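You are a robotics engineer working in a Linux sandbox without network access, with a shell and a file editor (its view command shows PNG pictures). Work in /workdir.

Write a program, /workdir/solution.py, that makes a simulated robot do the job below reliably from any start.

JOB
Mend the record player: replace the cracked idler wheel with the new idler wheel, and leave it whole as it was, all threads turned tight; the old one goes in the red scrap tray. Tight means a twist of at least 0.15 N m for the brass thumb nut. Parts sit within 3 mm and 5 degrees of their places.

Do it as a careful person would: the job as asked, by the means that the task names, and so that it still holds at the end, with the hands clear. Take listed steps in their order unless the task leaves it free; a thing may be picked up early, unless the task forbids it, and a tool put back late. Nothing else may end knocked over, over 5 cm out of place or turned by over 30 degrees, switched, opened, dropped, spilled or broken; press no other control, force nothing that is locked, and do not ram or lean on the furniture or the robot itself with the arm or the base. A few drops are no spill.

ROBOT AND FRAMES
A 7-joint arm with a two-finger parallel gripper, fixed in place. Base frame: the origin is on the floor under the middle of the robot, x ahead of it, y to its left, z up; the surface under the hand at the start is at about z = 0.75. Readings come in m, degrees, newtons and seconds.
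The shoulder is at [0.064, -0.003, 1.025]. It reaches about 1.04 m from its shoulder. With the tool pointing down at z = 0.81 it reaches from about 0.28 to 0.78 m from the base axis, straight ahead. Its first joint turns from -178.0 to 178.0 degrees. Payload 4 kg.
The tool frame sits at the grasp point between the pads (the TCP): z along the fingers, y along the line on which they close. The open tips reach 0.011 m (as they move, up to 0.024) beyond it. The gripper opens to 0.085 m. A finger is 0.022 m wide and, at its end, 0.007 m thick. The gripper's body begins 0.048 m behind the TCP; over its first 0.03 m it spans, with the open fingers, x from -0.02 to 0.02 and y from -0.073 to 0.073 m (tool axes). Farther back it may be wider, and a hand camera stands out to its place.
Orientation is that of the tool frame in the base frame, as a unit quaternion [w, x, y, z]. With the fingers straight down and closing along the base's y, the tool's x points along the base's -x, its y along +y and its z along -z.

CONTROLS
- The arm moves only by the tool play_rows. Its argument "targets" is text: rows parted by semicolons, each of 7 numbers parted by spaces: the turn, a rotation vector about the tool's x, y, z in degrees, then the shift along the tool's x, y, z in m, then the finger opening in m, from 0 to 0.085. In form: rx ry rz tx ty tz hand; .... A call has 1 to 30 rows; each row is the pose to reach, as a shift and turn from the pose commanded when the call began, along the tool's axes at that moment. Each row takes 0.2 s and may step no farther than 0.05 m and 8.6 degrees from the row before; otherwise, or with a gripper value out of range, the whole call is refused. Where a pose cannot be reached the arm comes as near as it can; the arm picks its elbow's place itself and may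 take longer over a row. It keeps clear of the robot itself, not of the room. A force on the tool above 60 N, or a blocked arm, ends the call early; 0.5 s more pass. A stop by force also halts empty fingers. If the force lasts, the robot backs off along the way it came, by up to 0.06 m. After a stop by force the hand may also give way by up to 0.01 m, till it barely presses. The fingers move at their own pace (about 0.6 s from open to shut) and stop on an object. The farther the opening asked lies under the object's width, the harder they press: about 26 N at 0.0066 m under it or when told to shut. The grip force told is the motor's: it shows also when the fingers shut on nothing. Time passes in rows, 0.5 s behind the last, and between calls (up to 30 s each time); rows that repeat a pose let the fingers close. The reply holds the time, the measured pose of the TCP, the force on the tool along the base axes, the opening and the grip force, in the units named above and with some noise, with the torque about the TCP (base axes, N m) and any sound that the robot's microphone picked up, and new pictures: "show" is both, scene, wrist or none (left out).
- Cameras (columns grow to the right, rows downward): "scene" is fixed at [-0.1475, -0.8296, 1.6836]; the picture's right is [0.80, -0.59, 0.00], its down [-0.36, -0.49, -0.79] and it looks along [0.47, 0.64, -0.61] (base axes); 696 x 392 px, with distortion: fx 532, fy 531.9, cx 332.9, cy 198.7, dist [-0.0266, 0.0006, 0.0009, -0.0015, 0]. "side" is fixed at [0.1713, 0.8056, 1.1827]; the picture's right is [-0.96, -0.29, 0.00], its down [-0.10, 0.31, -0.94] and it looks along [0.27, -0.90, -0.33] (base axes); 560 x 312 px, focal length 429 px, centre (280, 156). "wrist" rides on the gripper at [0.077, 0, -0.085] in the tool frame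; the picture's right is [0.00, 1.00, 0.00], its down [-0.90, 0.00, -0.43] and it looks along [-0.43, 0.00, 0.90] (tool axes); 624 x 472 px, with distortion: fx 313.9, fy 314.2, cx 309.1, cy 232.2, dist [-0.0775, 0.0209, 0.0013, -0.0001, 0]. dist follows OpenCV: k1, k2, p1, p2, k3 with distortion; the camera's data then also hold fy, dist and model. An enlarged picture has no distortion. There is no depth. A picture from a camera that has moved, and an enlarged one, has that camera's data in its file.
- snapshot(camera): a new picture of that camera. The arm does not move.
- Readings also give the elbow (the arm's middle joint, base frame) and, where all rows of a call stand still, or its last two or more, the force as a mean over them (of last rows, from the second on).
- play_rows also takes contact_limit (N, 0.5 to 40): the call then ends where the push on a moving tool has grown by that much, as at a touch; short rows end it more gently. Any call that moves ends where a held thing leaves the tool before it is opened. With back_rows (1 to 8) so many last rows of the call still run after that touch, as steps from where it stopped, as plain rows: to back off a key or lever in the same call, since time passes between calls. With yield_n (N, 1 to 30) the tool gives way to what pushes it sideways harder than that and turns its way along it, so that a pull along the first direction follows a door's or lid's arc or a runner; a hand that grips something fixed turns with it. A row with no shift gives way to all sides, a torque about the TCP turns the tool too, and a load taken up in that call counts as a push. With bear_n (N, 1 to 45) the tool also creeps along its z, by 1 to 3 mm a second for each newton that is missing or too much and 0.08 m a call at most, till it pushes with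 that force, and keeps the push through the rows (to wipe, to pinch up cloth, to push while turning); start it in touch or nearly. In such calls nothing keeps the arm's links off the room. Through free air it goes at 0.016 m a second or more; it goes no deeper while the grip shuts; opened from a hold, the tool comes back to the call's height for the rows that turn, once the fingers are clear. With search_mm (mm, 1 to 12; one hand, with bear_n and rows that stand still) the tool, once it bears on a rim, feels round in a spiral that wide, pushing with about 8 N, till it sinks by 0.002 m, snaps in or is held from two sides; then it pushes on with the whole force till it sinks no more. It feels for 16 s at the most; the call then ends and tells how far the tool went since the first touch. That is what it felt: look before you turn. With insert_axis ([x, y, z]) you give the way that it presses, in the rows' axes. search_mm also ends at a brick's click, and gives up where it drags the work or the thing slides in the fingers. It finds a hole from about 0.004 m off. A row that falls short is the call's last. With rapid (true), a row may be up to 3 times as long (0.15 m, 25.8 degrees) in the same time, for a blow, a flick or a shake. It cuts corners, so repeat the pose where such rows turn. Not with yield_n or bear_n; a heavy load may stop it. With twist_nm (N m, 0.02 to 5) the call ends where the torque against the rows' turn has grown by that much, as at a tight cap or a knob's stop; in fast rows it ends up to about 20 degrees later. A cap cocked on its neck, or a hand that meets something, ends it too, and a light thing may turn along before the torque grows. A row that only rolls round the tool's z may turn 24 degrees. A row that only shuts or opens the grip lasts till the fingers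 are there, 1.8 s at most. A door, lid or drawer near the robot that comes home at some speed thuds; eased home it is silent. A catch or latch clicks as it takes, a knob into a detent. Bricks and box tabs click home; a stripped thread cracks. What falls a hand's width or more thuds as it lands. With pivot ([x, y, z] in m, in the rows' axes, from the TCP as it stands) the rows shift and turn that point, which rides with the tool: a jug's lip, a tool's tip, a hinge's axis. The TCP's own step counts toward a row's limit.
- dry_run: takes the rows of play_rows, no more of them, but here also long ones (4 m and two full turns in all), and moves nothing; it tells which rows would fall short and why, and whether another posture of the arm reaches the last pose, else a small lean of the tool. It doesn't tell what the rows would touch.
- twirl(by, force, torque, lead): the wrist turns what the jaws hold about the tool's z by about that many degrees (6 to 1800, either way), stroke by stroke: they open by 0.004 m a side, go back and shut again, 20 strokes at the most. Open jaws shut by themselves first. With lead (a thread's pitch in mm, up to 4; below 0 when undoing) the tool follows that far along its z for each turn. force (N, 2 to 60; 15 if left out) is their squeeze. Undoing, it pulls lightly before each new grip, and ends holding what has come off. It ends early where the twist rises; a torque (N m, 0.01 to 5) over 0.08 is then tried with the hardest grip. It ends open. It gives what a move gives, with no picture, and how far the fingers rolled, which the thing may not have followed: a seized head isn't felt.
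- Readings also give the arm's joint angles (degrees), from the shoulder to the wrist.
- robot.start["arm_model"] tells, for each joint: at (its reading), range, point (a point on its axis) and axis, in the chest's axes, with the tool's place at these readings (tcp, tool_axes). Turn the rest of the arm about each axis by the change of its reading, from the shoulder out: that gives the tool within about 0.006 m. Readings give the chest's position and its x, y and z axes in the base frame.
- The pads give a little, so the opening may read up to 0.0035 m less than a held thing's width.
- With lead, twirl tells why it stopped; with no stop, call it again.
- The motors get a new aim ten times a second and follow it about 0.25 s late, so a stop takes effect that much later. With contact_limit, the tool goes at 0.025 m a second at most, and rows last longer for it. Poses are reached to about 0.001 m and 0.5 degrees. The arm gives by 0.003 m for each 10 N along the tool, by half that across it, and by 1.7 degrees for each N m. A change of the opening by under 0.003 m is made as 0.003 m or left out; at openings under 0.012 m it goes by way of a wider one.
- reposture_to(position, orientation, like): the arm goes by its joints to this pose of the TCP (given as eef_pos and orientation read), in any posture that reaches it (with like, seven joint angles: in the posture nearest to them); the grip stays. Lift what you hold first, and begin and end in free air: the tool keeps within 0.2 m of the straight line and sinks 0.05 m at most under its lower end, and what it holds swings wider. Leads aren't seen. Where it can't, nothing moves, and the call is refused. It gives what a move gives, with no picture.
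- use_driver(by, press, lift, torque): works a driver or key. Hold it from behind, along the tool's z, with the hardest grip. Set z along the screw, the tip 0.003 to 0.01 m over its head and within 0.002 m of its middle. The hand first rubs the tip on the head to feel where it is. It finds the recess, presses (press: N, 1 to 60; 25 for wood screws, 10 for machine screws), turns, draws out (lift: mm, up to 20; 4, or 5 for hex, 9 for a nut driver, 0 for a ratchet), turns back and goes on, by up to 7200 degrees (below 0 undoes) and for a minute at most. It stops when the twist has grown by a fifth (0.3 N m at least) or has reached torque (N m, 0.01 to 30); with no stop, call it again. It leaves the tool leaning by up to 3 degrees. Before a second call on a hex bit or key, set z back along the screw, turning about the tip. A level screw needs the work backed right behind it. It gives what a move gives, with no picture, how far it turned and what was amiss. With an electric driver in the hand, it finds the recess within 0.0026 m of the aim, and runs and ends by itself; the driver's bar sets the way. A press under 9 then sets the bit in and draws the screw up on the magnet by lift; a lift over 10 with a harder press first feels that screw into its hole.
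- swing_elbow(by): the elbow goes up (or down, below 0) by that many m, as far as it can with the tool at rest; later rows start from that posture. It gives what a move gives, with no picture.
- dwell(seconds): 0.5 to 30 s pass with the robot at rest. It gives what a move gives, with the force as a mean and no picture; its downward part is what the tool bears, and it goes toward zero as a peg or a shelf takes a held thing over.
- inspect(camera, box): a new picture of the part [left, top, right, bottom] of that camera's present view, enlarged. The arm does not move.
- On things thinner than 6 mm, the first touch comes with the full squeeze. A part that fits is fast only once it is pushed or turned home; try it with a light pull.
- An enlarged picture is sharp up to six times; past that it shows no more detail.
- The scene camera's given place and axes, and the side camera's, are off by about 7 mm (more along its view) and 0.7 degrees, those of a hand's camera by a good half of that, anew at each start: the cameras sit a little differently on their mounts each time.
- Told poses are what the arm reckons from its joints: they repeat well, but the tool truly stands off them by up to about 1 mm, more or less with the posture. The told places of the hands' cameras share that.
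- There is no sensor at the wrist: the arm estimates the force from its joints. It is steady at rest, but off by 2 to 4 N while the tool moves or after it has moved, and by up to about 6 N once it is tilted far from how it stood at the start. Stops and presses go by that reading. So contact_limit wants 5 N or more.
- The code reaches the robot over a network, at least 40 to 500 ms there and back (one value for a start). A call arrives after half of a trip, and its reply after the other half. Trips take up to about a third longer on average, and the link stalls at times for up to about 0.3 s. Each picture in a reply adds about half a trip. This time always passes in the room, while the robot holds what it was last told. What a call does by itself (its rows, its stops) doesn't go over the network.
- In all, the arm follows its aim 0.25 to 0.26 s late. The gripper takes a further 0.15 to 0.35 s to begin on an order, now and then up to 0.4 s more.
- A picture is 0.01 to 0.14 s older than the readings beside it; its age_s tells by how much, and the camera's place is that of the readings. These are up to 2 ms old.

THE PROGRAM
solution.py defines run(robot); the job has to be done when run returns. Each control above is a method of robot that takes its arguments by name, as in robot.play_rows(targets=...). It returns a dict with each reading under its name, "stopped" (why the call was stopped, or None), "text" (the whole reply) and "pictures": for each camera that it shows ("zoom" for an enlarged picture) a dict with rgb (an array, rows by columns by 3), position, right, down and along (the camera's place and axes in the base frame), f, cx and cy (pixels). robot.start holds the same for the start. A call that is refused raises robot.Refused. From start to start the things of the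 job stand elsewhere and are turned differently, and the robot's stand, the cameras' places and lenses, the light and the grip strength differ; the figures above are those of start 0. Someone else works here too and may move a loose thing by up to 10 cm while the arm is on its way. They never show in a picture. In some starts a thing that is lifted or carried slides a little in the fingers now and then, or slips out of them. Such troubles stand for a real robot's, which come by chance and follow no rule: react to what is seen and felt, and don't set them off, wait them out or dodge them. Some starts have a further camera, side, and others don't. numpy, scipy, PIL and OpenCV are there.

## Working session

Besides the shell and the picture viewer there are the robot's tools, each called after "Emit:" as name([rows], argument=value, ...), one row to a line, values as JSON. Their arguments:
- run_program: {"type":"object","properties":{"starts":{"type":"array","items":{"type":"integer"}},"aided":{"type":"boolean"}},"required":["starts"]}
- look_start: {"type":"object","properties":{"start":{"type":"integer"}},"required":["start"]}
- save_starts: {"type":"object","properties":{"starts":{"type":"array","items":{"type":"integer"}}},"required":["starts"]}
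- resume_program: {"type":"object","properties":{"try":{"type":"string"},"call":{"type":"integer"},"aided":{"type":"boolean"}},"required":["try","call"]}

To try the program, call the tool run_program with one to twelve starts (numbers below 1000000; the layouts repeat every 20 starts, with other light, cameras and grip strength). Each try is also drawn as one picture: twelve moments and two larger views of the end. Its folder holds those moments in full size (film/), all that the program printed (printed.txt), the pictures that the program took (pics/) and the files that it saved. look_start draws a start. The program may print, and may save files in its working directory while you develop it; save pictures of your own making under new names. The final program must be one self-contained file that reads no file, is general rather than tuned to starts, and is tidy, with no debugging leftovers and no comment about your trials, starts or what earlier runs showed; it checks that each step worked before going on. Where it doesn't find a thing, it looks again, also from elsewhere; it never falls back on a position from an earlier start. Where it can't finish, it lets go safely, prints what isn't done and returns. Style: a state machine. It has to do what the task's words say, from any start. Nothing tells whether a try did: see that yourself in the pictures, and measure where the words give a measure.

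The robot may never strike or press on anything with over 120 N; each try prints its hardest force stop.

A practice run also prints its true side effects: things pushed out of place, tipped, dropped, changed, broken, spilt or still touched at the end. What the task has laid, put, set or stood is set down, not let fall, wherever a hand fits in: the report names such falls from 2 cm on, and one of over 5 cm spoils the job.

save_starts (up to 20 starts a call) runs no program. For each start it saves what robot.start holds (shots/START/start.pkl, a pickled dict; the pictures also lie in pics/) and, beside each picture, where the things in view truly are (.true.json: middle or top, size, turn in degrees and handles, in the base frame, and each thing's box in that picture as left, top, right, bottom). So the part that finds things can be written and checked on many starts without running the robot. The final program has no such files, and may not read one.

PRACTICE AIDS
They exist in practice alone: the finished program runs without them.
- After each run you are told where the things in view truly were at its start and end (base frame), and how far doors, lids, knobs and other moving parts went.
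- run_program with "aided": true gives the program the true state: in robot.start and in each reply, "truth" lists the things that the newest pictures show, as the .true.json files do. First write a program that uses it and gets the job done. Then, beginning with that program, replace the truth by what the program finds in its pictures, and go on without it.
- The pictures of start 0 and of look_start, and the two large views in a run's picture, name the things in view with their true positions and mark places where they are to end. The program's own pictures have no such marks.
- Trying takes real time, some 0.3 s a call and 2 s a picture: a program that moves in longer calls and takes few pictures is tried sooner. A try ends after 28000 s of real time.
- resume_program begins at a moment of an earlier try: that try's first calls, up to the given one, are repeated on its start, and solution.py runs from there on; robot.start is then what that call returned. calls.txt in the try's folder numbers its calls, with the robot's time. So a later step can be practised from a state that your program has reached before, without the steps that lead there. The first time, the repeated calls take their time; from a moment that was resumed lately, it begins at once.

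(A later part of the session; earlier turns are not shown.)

View /workdir/v/sc0.png

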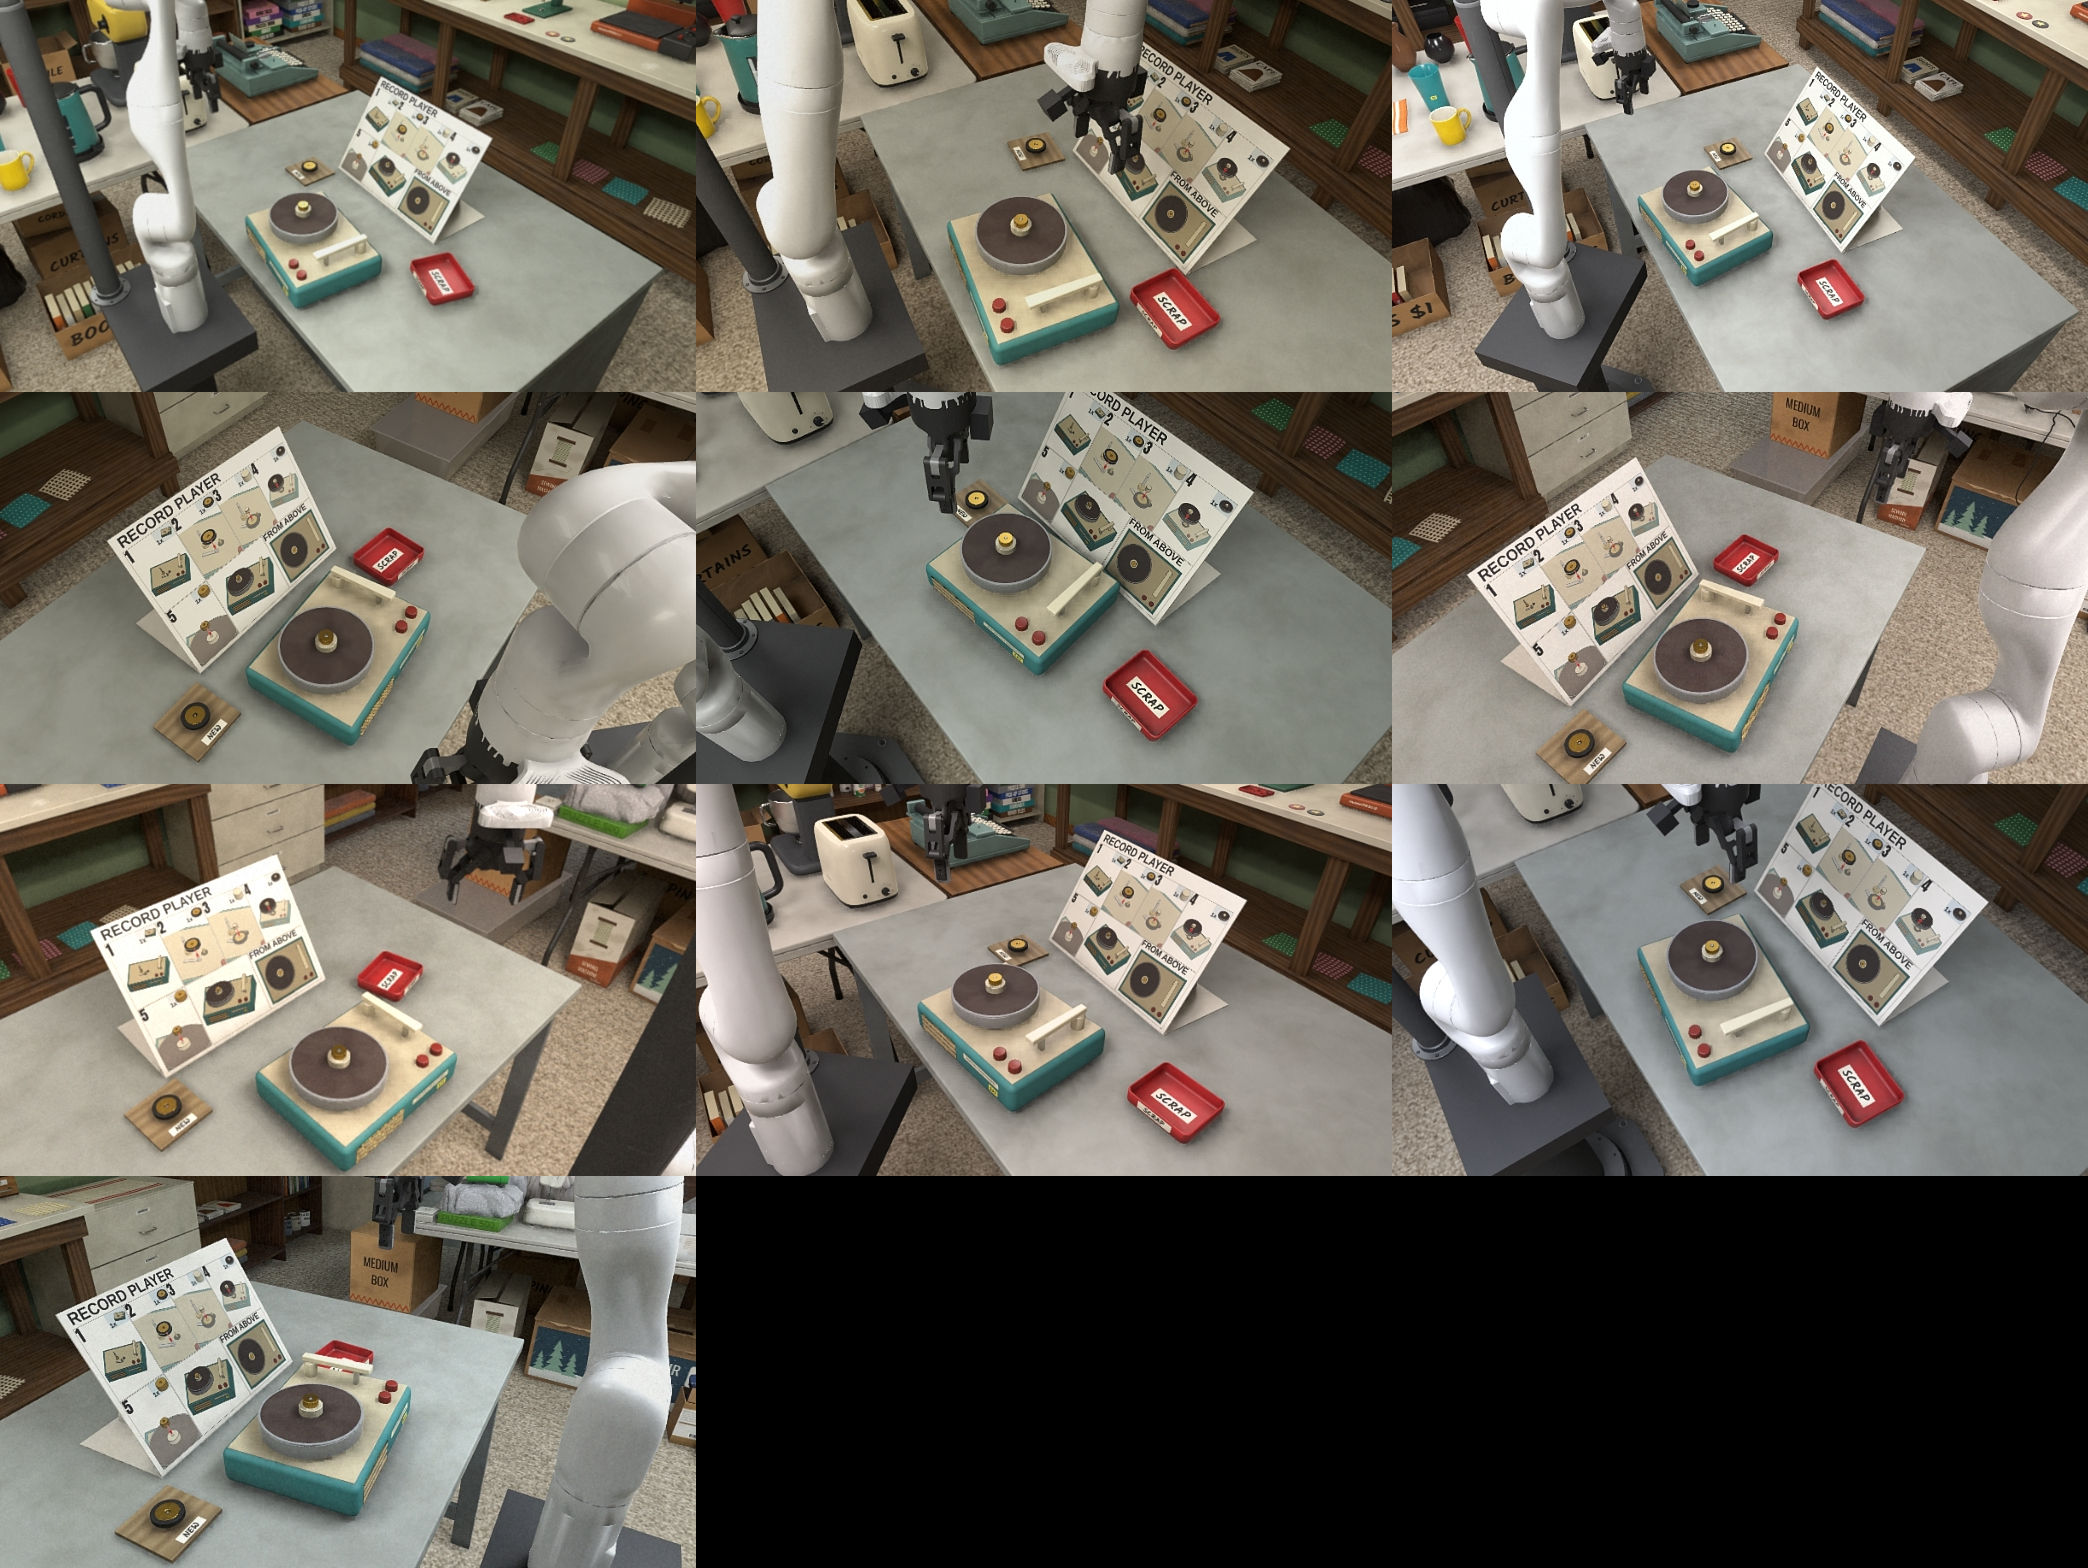

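View /workdir/v/sc1.png

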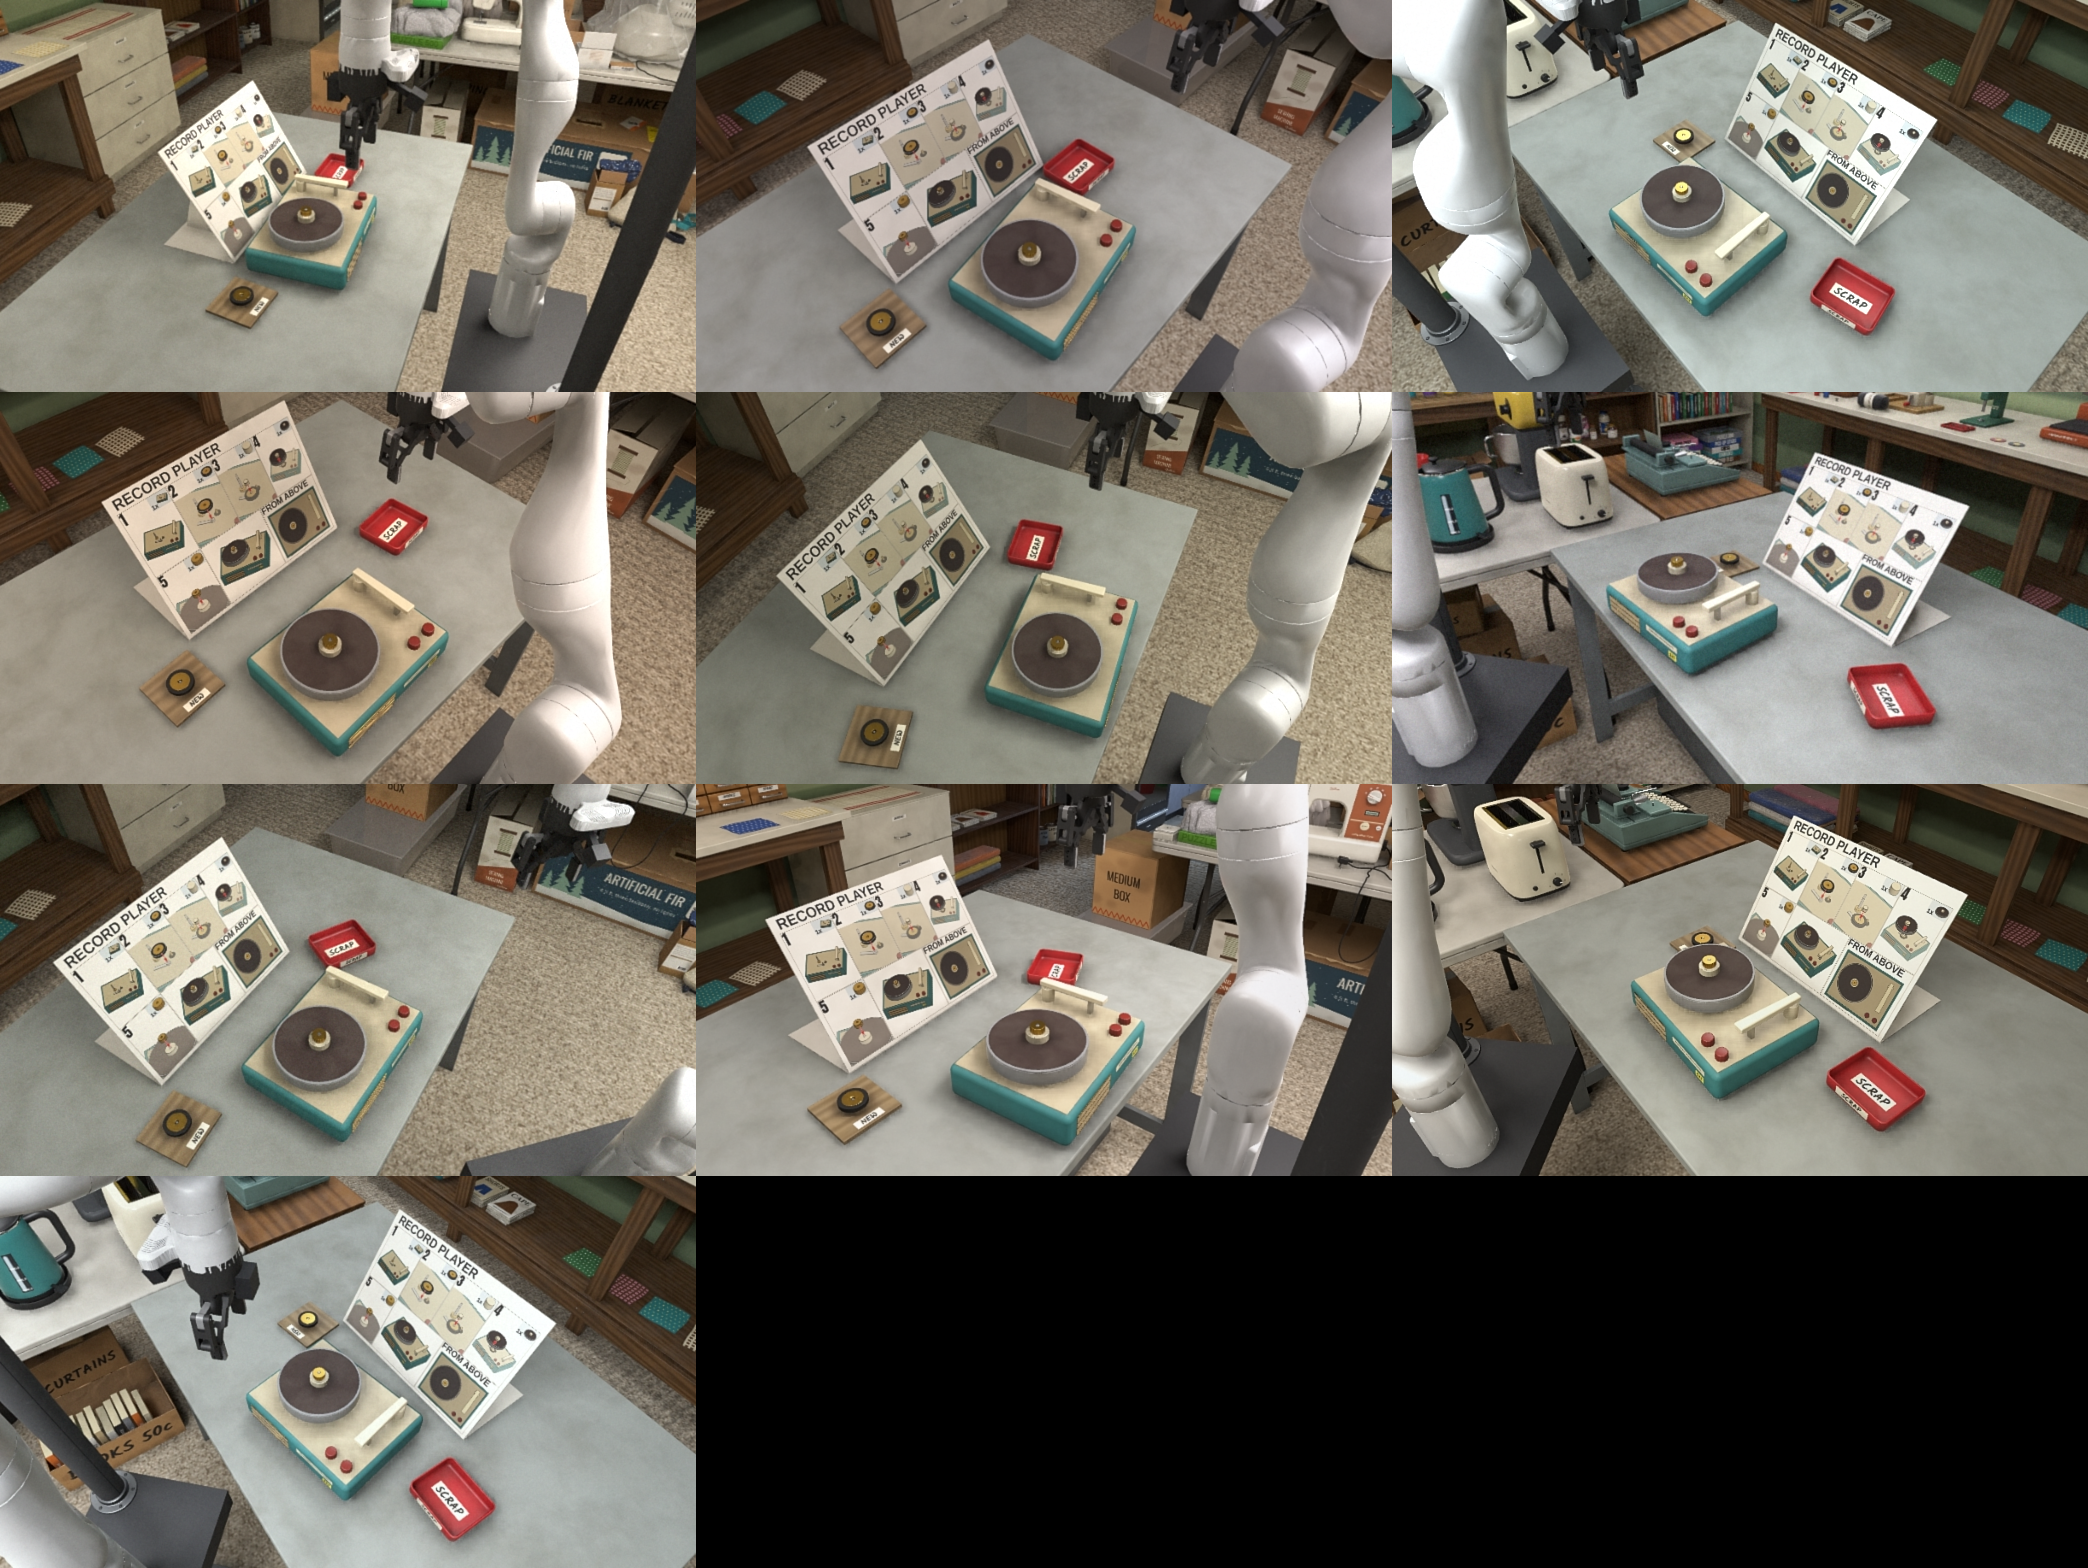

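View /workdir/v/wr.png

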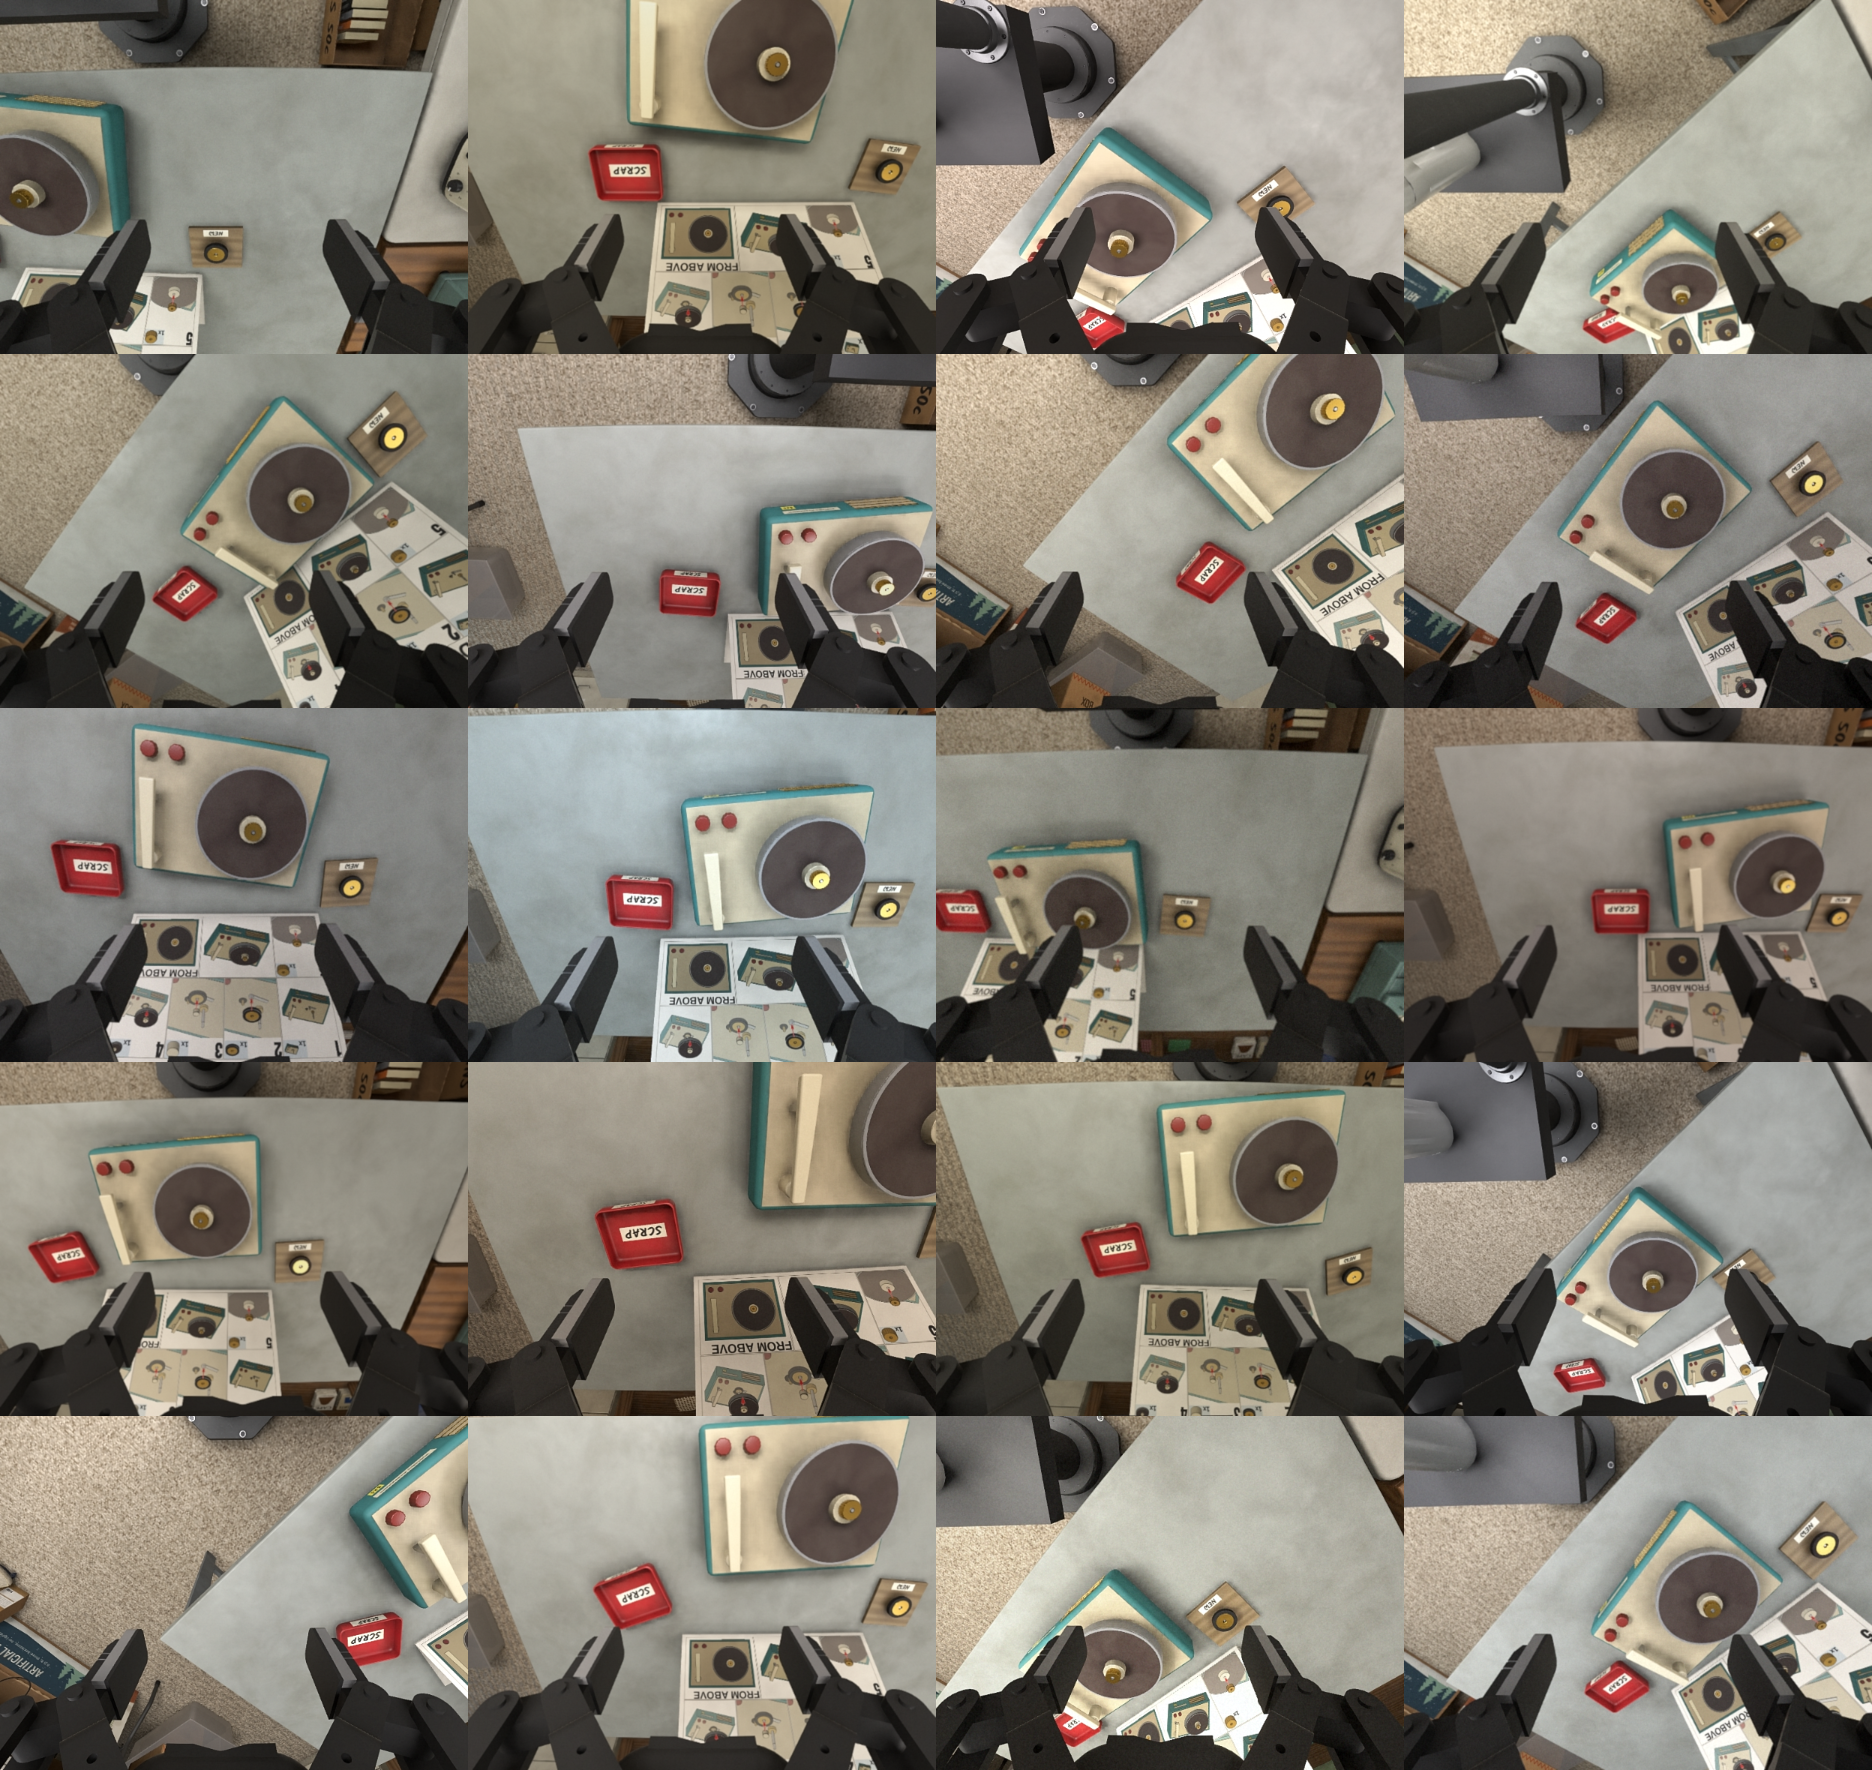

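```bash
cd /workdir; cat > tr.py <<'E'
import json,glob
def truth(i):
    d={}
    for f in glob.glob(f'shots/{i}/pics/*.true.json'):
        for t in json.load(open(f))['things']: d[t['name']]=t
    return d
if __name__=='__main__':
  for i in range(20):
    d=truth(i)
    print(i,' | '.join(f"{n.split()[-1][:5]} {t.get('centre',t.get('top'))} {t['yaw']:.0f}" for n,t in sorted(d.items())))
  for n in sorted(truth(0)):
    print(n,set(tuple(truth(i)[n]['size'])+tuple(truth(i)[n].get('foot_top_z',[])) for i in range(20) if n in truth(i)))
E
python3 tr.py
```

```text
0 nut [0.399, 0.032, 0.873] -97 | wheel [0.59, 0.29, 0.771] 180 | playe [0.388, -0.012, 0.815] -97 | platt [0.399, 0.032, 0.846] -97 | tray [0.582, -0.27, 0.754] -109 | board [0.59, 0.29, 0.762] -90
1 nut [0.398, -0.042, 0.873] -96 | wheel [0.583, 0.24, 0.771] 173 | playe [0.388, -0.086, 0.815] -96 | platt [0.398, -0.042, 0.846] -96 | leafl [0.76, -0.01, 0.883] -90 | tray [0.59, -0.27, 0.764] -90
2 nut [0.24, 0.381, 0.873] -39 | wheel [0.237, 0.661, 0.771] -135 | playe [0.272, 0.348, 0.815] -39 | platt [0.24, 0.381, 0.846] -39 | tray [0.617, 0.258, 0.754] -47 | board [0.237, 0.661, 0.762] -45
3 nut [0.347, 0.476, 0.873] -41 | wheel [0.286, 0.717, 0.771] -134 | playe [0.377, 0.442, 0.815] -41 | platt [0.347, 0.476, 0.846] -41 | tray [0.618, 0.296, 0.754] -52
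4 nut [0.439, 0.358, 0.873] -37 | wheel [0.349, 0.543, 0.771] -132 | playe [0.472, 0.327, 0.815] -37 | platt [0.439, 0.358, 0.846] -37 | tray [0.714, 0.134, 0.754] -45
5 nut [0.486, -0.022, 0.873] -85 | wheel [0.589, 0.2, 0.771] 175 | playe [0.485, -0.067, 0.815] -85 | platt [0.486, -0.022, 0.846] -85 | tray [0.591, -0.364, 0.764] -95
6 nut [0.34, 0.374, 0.873] -45 | wheel [0.302, 0.674, 0.771] -130 | playe [0.368, 0.339, 0.815] -45 | platt [0.34, 0.374, 0.846] -45 | tray [0.682, 0.254, 0.754] -34
7 nut [0.296, 0.336, 0.873] -39 | wheel [0.283, 0.622, 0.771] -135 | playe [0.328, 0.304, 0.815] -39 | platt [0.296, 0.336, 0.846] -39 | tray [0.641, 0.197, 0.754] -41
8 nut [0.449, -0.015, 0.873] -99 | wheel [0.588, 0.203, 0.771] -177 | playe [0.437, -0.058, 0.815] -99 | platt [0.449, -0.015, 0.846] -99 | leafl [0.76, -0.06, 0.883] -90 | tray [0.547, -0.338, 0.754] -96
9 nut [0.475, -0.033, 0.873] -84 | wheel [0.59, 0.19, 0.771] 180 | playe [0.474, -0.078, 0.815] -84 | platt [0.475, -0.033, 0.846] -84 | tray [0.576, -0.328, 0.764] -94
10 nut [0.53, -0.041, 0.873] -87 | wheel [0.596, 0.154, 0.771] 175 | playe [0.527, -0.086, 0.815] -87 | platt [0.53, -0.041, 0.846] -87 | tray [0.578, -0.398, 0.754] -91
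11 nut [0.468, 0.026, 0.873] -81 | wheel [0.607, 0.261, 0.771] 179 | playe [0.47, -0.019, 0.815] -81 | platt [0.468, 0.026, 0.846] -81 | tray [0.59, -0.27, 0.764] -90
12 nut [0.428, 0.052, 0.873] -86 | wheel [0.582, 0.258, 0.771] -177 | playe [0.426, 0.007, 0.815] -86 | platt [0.428, 0.052, 0.846] -86 | tray [0.564, -0.295, 0.754] -77
13 nut [0.414, 0.051, 0.873] -88 | wheel [0.585, 0.258, 0.771] -176 | playe [0.41, 0.006, 0.815] -88 | platt [0.414, 0.051, 0.846] -88 | leafl [0.768, -0.015, 0.883] -87 | tray [0.588, -0.316, 0.764] -83
14 nut [0.383, -0.06, 0.873] -84 | wheel [0.632, 0.198, 0.771] -162 | playe [0.383, -0.105, 0.815] -84 | platt [0.383, -0.06, 0.846] -84 | tray [0.564, -0.358, 0.764] -79
15 nut [0.322, 0.429, 0.873] -38 | wheel [0.389, 0.658, 0.771] -135 | playe [0.355, 0.397, 0.815] -38 | platt [0.322, 0.429, 0.846] -38 | tray [0.749, 0.229, 0.754] -72
16 nut [0.396, 0.421, 0.873] -47 | wheel [0.344, 0.695, 0.771] -130 | playe [0.423, 0.385, 0.815] -47 | platt [0.396, 0.421, 0.846] -47 | tray [0.709, 0.298, 0.754] -75
17 nut [0.379, 0.021, 0.873] -86 | wheel [0.586, 0.249, 0.771] 175 | playe [0.377, -0.025, 0.815] -86 | platt [0.379, 0.021, 0.846] -86 | tray [0.564, -0.315, 0.764] -69
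18 nut [0.397, 0.335, 0.873] -48 | wheel [0.35, 0.543, 0.771] -134 | playe [0.424, 0.298, 0.815] -48 | platt [0.397, 0.335, 0.846] -48 | tray [0.699, 0.167, 0.754] -48 | board [0.35, 0.543, 0.762] -44
19 nut [0.305, 0.434, 0.873] -35 | wheel [0.227, 0.668, 0.771] -125 | playe [0.339, 0.404, 0.815] -35 | platt [0.305, 0.434, 0.846] -35 | tray [0.593, 0.27, 0.754] -46
brass thumb nut {(0.026, 0.026, 0.012, 0.867, 0.879)}
new idler wheel {(0.05, 0.05, 0.009, 0.767, 0.776)}
portable record player {(0.3, 0.23, 0.13, 0.75, 0.88)}
record platter {(0.17, 0.17, 0.042, 0.825, 0.867)}
red scrap tray {(0.12, 0.1), (0.13, 0.11, 0.028, 0.75, 0.778)}
spares board {(0.11, 0.11, 0.024, 0.75, 0.774)}
```

```bash
cd /workdir; cat > solution.py <<'E'
import numpy as np, cv2
def run(robot):
    print({k:v for k,v in robot.start.items() if k not in('pictures','arm_model')})
    def z(cam,box,name):
        r=robot.inspect(camera=cam,box=box)
        p=r['pictures']['zoom']
        print(name,{k:(v if k!='rgb' else v.shape) for k,v in p.items()})
        cv2.imwrite(name+'.png',p['rgb'][:,:,::-1])
    z('scene',[60,50,320,300],'card')
    z('scene',[80,110,200,230],'c1')
    z('scene',[150,80,260,190],'c2')
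    z('scene',[110,180,250,290],'c3')
    z('scene',[290,190,400,300],'nut')
    z('scene',[110,290,210,370],'wheel')
E
```

```text
(no output)
```

Emit:
run_program(starts=[17], aided=true)

```text
start 17: the program ran to its end; ended at 4 s after 6 calls; force stops 0; side effects: none; picture: runs/002_start17/film.png
truly, at the start (base frame, m): portable record player middle [0.377, -0.025, 0.815], turned -86.0 degrees; new idler wheel middle [0.586, 0.249, 0.771], turned 175.0 degrees; record platter middle [0.379, 0.021, 0.846], turned -86.0 degrees; brass thumb nut middle [0.379, 0.021, 0.873], turned -86.0 degrees; red scrap tray top [0.564, -0.315, 0.754], turned -69.0 degrees; red scrap tray middle [0.564, -0.315, 0.764], turned -69.0 degrees
truly, at the end (base frame, m): portable record player middle [0.377, -0.025, 0.815], turned -86.0 degrees; new idler wheel middle [0.586, 0.249, 0.771], turned 175.0 degrees; record platter middle [0.379, 0.021, 0.846], turned -86.0 degrees; brass thumb nut middle [0.379, 0.021, 0.873], turned -86.0 degrees; red scrap tray top [0.564, -0.315, 0.754], turned -69.0 degrees; red scrap tray middle [0.564, -0.315, 0.764], turned -69.0 degrees
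025], 'chest axes': [[1.0, -0.0004, 0.0], [0.0004, 1.0, 0.0], [0.0, 0.0, 1.0]], 'truth': [{'name': 'portable record player', 'centre': [0.377, -0.025, 0.815], 'size': [0.3, 0.23, 0.13], 'yaw': -86.0, 'tilt': 0, 'foot_top_z': [0.75, 0.88]}, {'name': 'new idler wheel', 'centre': [0.586, 0.249, 0.771], 'size': [0.05, 0.05, 0.009], 'yaw': 175.0, 'tilt': 0, 'foot_top_z': [0.767, 0.776]}, {'name': 'record platter', 'centre': [0.379, 0.021, 0.846], 'size': [0.17, 0.17, 0.042], 'yaw': -86.0, 'tilt': 0, 'foot_top_z': [0.825, 0.867]}, {'name': 'brass thumb nut', 'centre': [0.379, 0.021, 0.873], 'size': [0.026, 0.026, 0.012], 'yaw': -86.0, 'tilt': 0, 'foot_top_z': [0.867, 0.879]}, {'name': 'red scrap tray', 'top': [0.564, -0.315, 0.754], 'size': [0.12, 0.1], 'yaw': -69.0}, {'name': 'red scrap tray', 'centre': [0.564, -0.315, 0.764], 'size': [0.13, 0.11, 0.028], 'yaw': -69.0, 'tilt': 0, 'foot_top_z': [0.75, 0.778]}]}
card {'position': array([-0.0242,  0.5955,  1.3933]), 'right': array([-0.8126, -0.5828,  0.    ]), 'down': array([-0.3059,  0.4265, -0.8512]), 'along': array([ 0.496 , -0.6917, -0.5249]), 'f': 822.7, 'cx': 570.3, 'cy': 231.9, 'age_s': 0.04, 'rgb': (390, 696, 3)}
c1 {'position': array([-0.0242,  0.5955,  1.3933]), 'right': array([-0.8126, -0.5828,  0.    ]), 'down': array([-0.3059,  0.4265, -0.8512]), 'along': array([ 0.496 , -0.6917, -0.5249]), 'f': 1717.2, 'cx': 972.5, 'cy': 288.1, 'age_s': 0.019, 'rgb': (390, 696, 3)}
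c2 {'position': array([-0.0242,  0.5955,  1.3933]), 'right': array([-0.8126, -0.5828,  0.    ]), 'down': array([-0.3059,  0.4265, -0.8512]), 'along': array([ 0.496 , -0.6917, -0.5249]), 'f': 1875.7, 'cx': 799.8, 'cy': 420.2, 'age_s': 0.032, 'rgb': (390, 696, 3)}
c3 {'position': array([-0.0242,  0.5955,  1.3933]), 'right': array([-0.8126, -0.5828,  0.    ]), 'down': array([-0.3059,  0.4265, -0.8512]), 'along': array([ 0.496 , -0.6917, -0.5249]), 'f': 1877.1, 'cx': 888.6, 'cy': 66.5, 'age_s': 0.035, 'rgb': (390, 696, 3)}
nut {'position': array([-0.0242,  0.5955,  1.3933]), 'right': array([-0.8126, -0.5828,  0.    ]), 'down': array([-0.3059,  0.4265, -0.8512]), 'along': array([ 0.496 , -0.6917, -0.5249]), 'f': 1880.1, 'cx': 304.9, 'cy': 30.8, 'age_s': 0.027, 'rgb': (390, 696, 3)}
wheel {'position': array([-0.0242,  0.5955,  1.3933]), 'right': array([-0.8126, -0.5828,  0.    ]), 'down': array([-0.3059,  0.4265, -0.8512]), 'along': array([ 0.496 , -0.6917, -0.5249]), 'f': 2563.9, 'cx': 1183.9, 'cy': -440.4, 'age_s': 0.02, 'rgb': (390, 696, 3)}
```

```bash
cd /workdir; ls -R runs/002_start17 | head -40; cd runs/002_start17; python3 -c "
import cv2,numpy as np,glob
a=[cv2.imread(glob.glob(f'**/{n}.png',recursive=True)[0]) for n in ['card','c1','c2','c3','nut','wheel']]
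cv2.imwrite('/workdir/v/a.png',np.vstack([np.hstack(a[i:i+2]) for i in (0,2,4)]))"
```

```text
runs/002_start17:
c1.png
c2.png
c3.png
calls.txt
card.png
film
film.png
nut.png
pics
printed.txt
solution.py
wheel.png

runs/002_start17/film:
00_0s.png
01_0s.png
02_0s.png
03_0s.png
04_0s.png
05_0s.png
06_4s.png
07_4s.png
08_4s.png
09_4s.png
10_4s.png
11_4s.png

runs/002_start17/pics:
000_scene.json
000_scene.png
000_side.json
000_side.png
000_wrist.json
000_wrist.png
001_zoom.json
001_zoom.png
002_zoom.json
002_zoom.png
003_zoom.json
```

View /workdir/v/a.png

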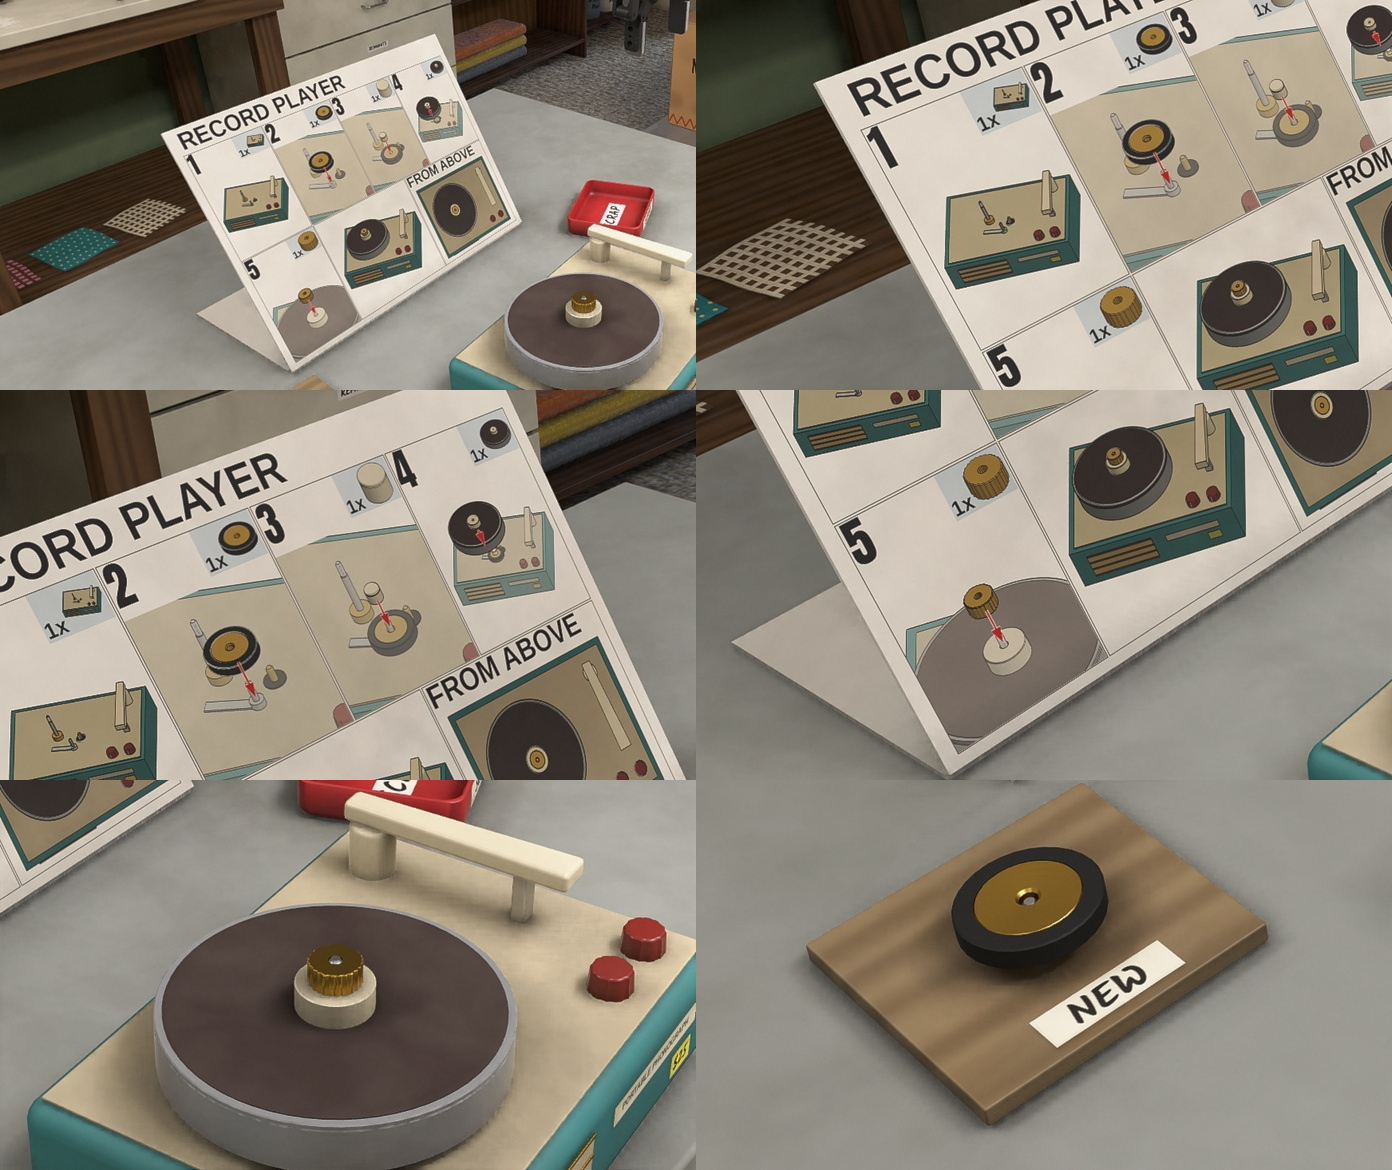

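```bash
cd /workdir; python3 -c "
import pickle, numpy as np
for i in range(20):
    s=pickle.load(open(f'shots/{i}/start.pkl','rb'))
    m=s['arm_model']; w=s['pictures']['wrist']
    print(i,s['eef_pos'],s['joint angles'],s['chest position'],m['range'][6],m['point'][0],w['f'],w['cx'],w['cy'],w['dist'][:2])
"; cat runs/002_start17/calls.txt
```

```text
0 [0.3111, 0.3247, 1.0596] [49.7, 14.2, -3.1, 87.5, 0.8, 78.3, 127.0] [0.0, -0.0, 1.0249] [-175.0, 175.0] [0.06, 0.0, -0.1284] 313.9 309.1 232.2 [-0.0775  0.0209]
1 [0.479, -0.1317, 1.0817] [4.7, 18.6, 32.1, 79.7, -9.8, 84.5, -152.9] [0.0, -0.0001, 1.0247] [-175.0, 175.0] [0.06, 0.0, -0.1284] 313.9 309.1 232.2 [-0.0775  0.0209]
2 [0.0689, 0.4544, 1.0468] [88.9, 20.3, 0.3, 81.2, -0.2, 78.4, 91.5] [0.0, 0.0002, 1.0248] [-175.0, 175.0] [0.06, 0.0, -0.1284] 313.9 309.1 232.2 [-0.0775  0.0209]
3 [-0.0248, 0.3756, 1.1234] [90.7, 10.3, -14.8, 81.2, 2.6, 88.7, 74.7] [0.0002, 0.0001, 1.0247] [-175.0, 175.0] [0.06, 0.0, -0.1284] 313.9 309.1 232.2 [-0.0775  0.0209]
4 [0.3951, 0.2464, 1.1289] [29.3, 14.4, -9.5, 74.8, 2.4, 91.0, 141.6] [-0.0, -0.0001, 1.0249] [-175.0, 175.0] [0.06, 0.0, -0.1284] 313.9 309.1 232.2 [-0.0775  0.0209]
5 [0.307, -0.3419, 1.0954] [-44.7, 14.9, 13.1, 80.2, -3.4, 85.4, -122.4] [-0.0, 0.0002, 1.0248] [-175.0, 175.0] [0.06, 0.0, -0.1284] 313.9 309.1 232.2 [-0.0775  0.0209]
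6 [0.4324, 0.1565, 1.1211] [-5.3, 15.9, -38.6, 77.7, 9.8, 89.8, 147.8] [-0.0, -0.0001, 1.0248] [-175.0, 175.0] [0.06, 0.0, -0.1284] 313.9 309.1 232.2 [-0.0775  0.0209]
7 [0.2497, 0.2815, 1.1259] [55.6, 3.5, -0.1, 88.3, 0.0, 88.3, 124.1] [0.0001, 0.0001, 1.0247] [-175.0, 175.0] [0.06, 0.0, -0.1284] 313.9 309.1 232.2 [-0.0775  0.0209]
8 [0.4445, -0.0445, 1.1201] [29.9, 11.6, 46.8, 82.9, -8.4, 89.1, -163.6] [0.0, -0.0, 1.0248] [-175.0, 175.0] [0.06, 0.0, -0.1284] 313.9 309.1 232.2 [-0.0775  0.0209]
9 [0.4119, -0.2056, 1.1059] [-5.1, 13.6, 33.4, 81.7, -7.2, 86.9, -141.9] [-0.0001, -0.0001, 1.0248] [-175.0, 175.0] [0.06, 0.0, -0.1284] 313.9 309.1 232.2 [-0.0775  0.0209]
10 [0.3587, 0.1127, 1.1436] [117.5, -15.0, 78.8, 89.4, 14.7, 93.5, 141.5] [0.0, -0.0001, 1.0248] [-175.0, 175.0] [0.06, 0.0, -0.1284] 313.9 309.1 232.2 [-0.0775  0.0209]
11 [0.3704, -0.2359, 1.1443] [-18.1, 10.4, 24.6, 77.6, -4.3, 92.9, -137.9] [-0.0001, -0.0002, 1.0247] [-175.0, 175.0] [0.06, 0.0, -0.1284] 313.9 309.1 232.2 [-0.0775  0.0209]
12 [0.3608, 0.1066, 1.1438] [118.1, -17.1, 77.4, 89.5, 16.8, 94.2, 140.1] [0.0, 0.0, 1.0248] [-175.0, 175.0] [0.06, 0.0, -0.1284] 313.9 309.1 232.2 [-0.0775  0.0209]
13 [0.492, -0.2179, 1.048] [-4.8, 26.4, 36.1, 75.9, -15.3, 82.5, -140.1] [-0.0, -0.0001, 1.0248] [-175.0, 175.0] [0.06, 0.0, -0.1284] 313.9 309.1 232.2 [-0.0775  0.0209]
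14 [0.389, -0.246, 1.1392] [-20.3, 13.4, 22.3, 74.8, -4.9, 92.8, -138.1] [0.0001, 0.0001, 1.0247] [-175.0, 175.0] [0.06, 0.0, -0.1284] 313.9 309.1 232.2 [-0.0775  0.0209]
15 [0.1336, 0.4004, 1.1316] [84.9, 12.6, 7.4, 76.4, -1.7, 91.1, 102.4] [0.0002, -0.0, 1.0249] [-175.0, 175.0] [0.06, 0.0, -0.1284] 313.9 309.1 232.2 [-0.0775  0.0209]
16 [0.4737, 0.0005, 1.0802] [-46.5, 37.0, -86.3, 82.3, 37.1, 93.9, 144.1] [0.0001, -0.0002, 1.0249] [-175.0, 175.0] [0.06, 0.0, -0.1284] 313.9 309.1 232.2 [-0.0775  0.0209]
17 [0.4233, -0.179, 1.1018] [0.5, 13.5, 35.4, 82.8, -7.8, 86.2, -145.3] [-0.0, -0.0002, 1.025] [-175.0, 175.0] [0.06, 0.0, -0.1284] 313.9 309.1 232.2 [-0.0775  0.0209]
18 [0.169, 0.4271, 1.0804] [75.6, 17.9, 0.3, 78.6, -0.2, 83.6, 104.7] [0.0001, 0.0, 1.025] [-175.0, 175.0] [0.06, 0.0, -0.1284] 313.9 309.1 232.2 [-0.0775  0.0209]
19 [0.1997, 0.319, 1.1079] [65.9, 4.8, -0.2, 90.1, 0.0, 85.1, 113.9] [0.0, -0.0001, 1.0248] [-175.0, 175.0] [0.06, 0.0, -0.1284] 313.9 309.1 232.2 [-0.0775  0.0209]
1 0.2 s inspect
2 0.8 s inspect
3 1.6 s inspect
4 2.2 s inspect
5 2.8 s inspect
6 3.4 s inspect
```

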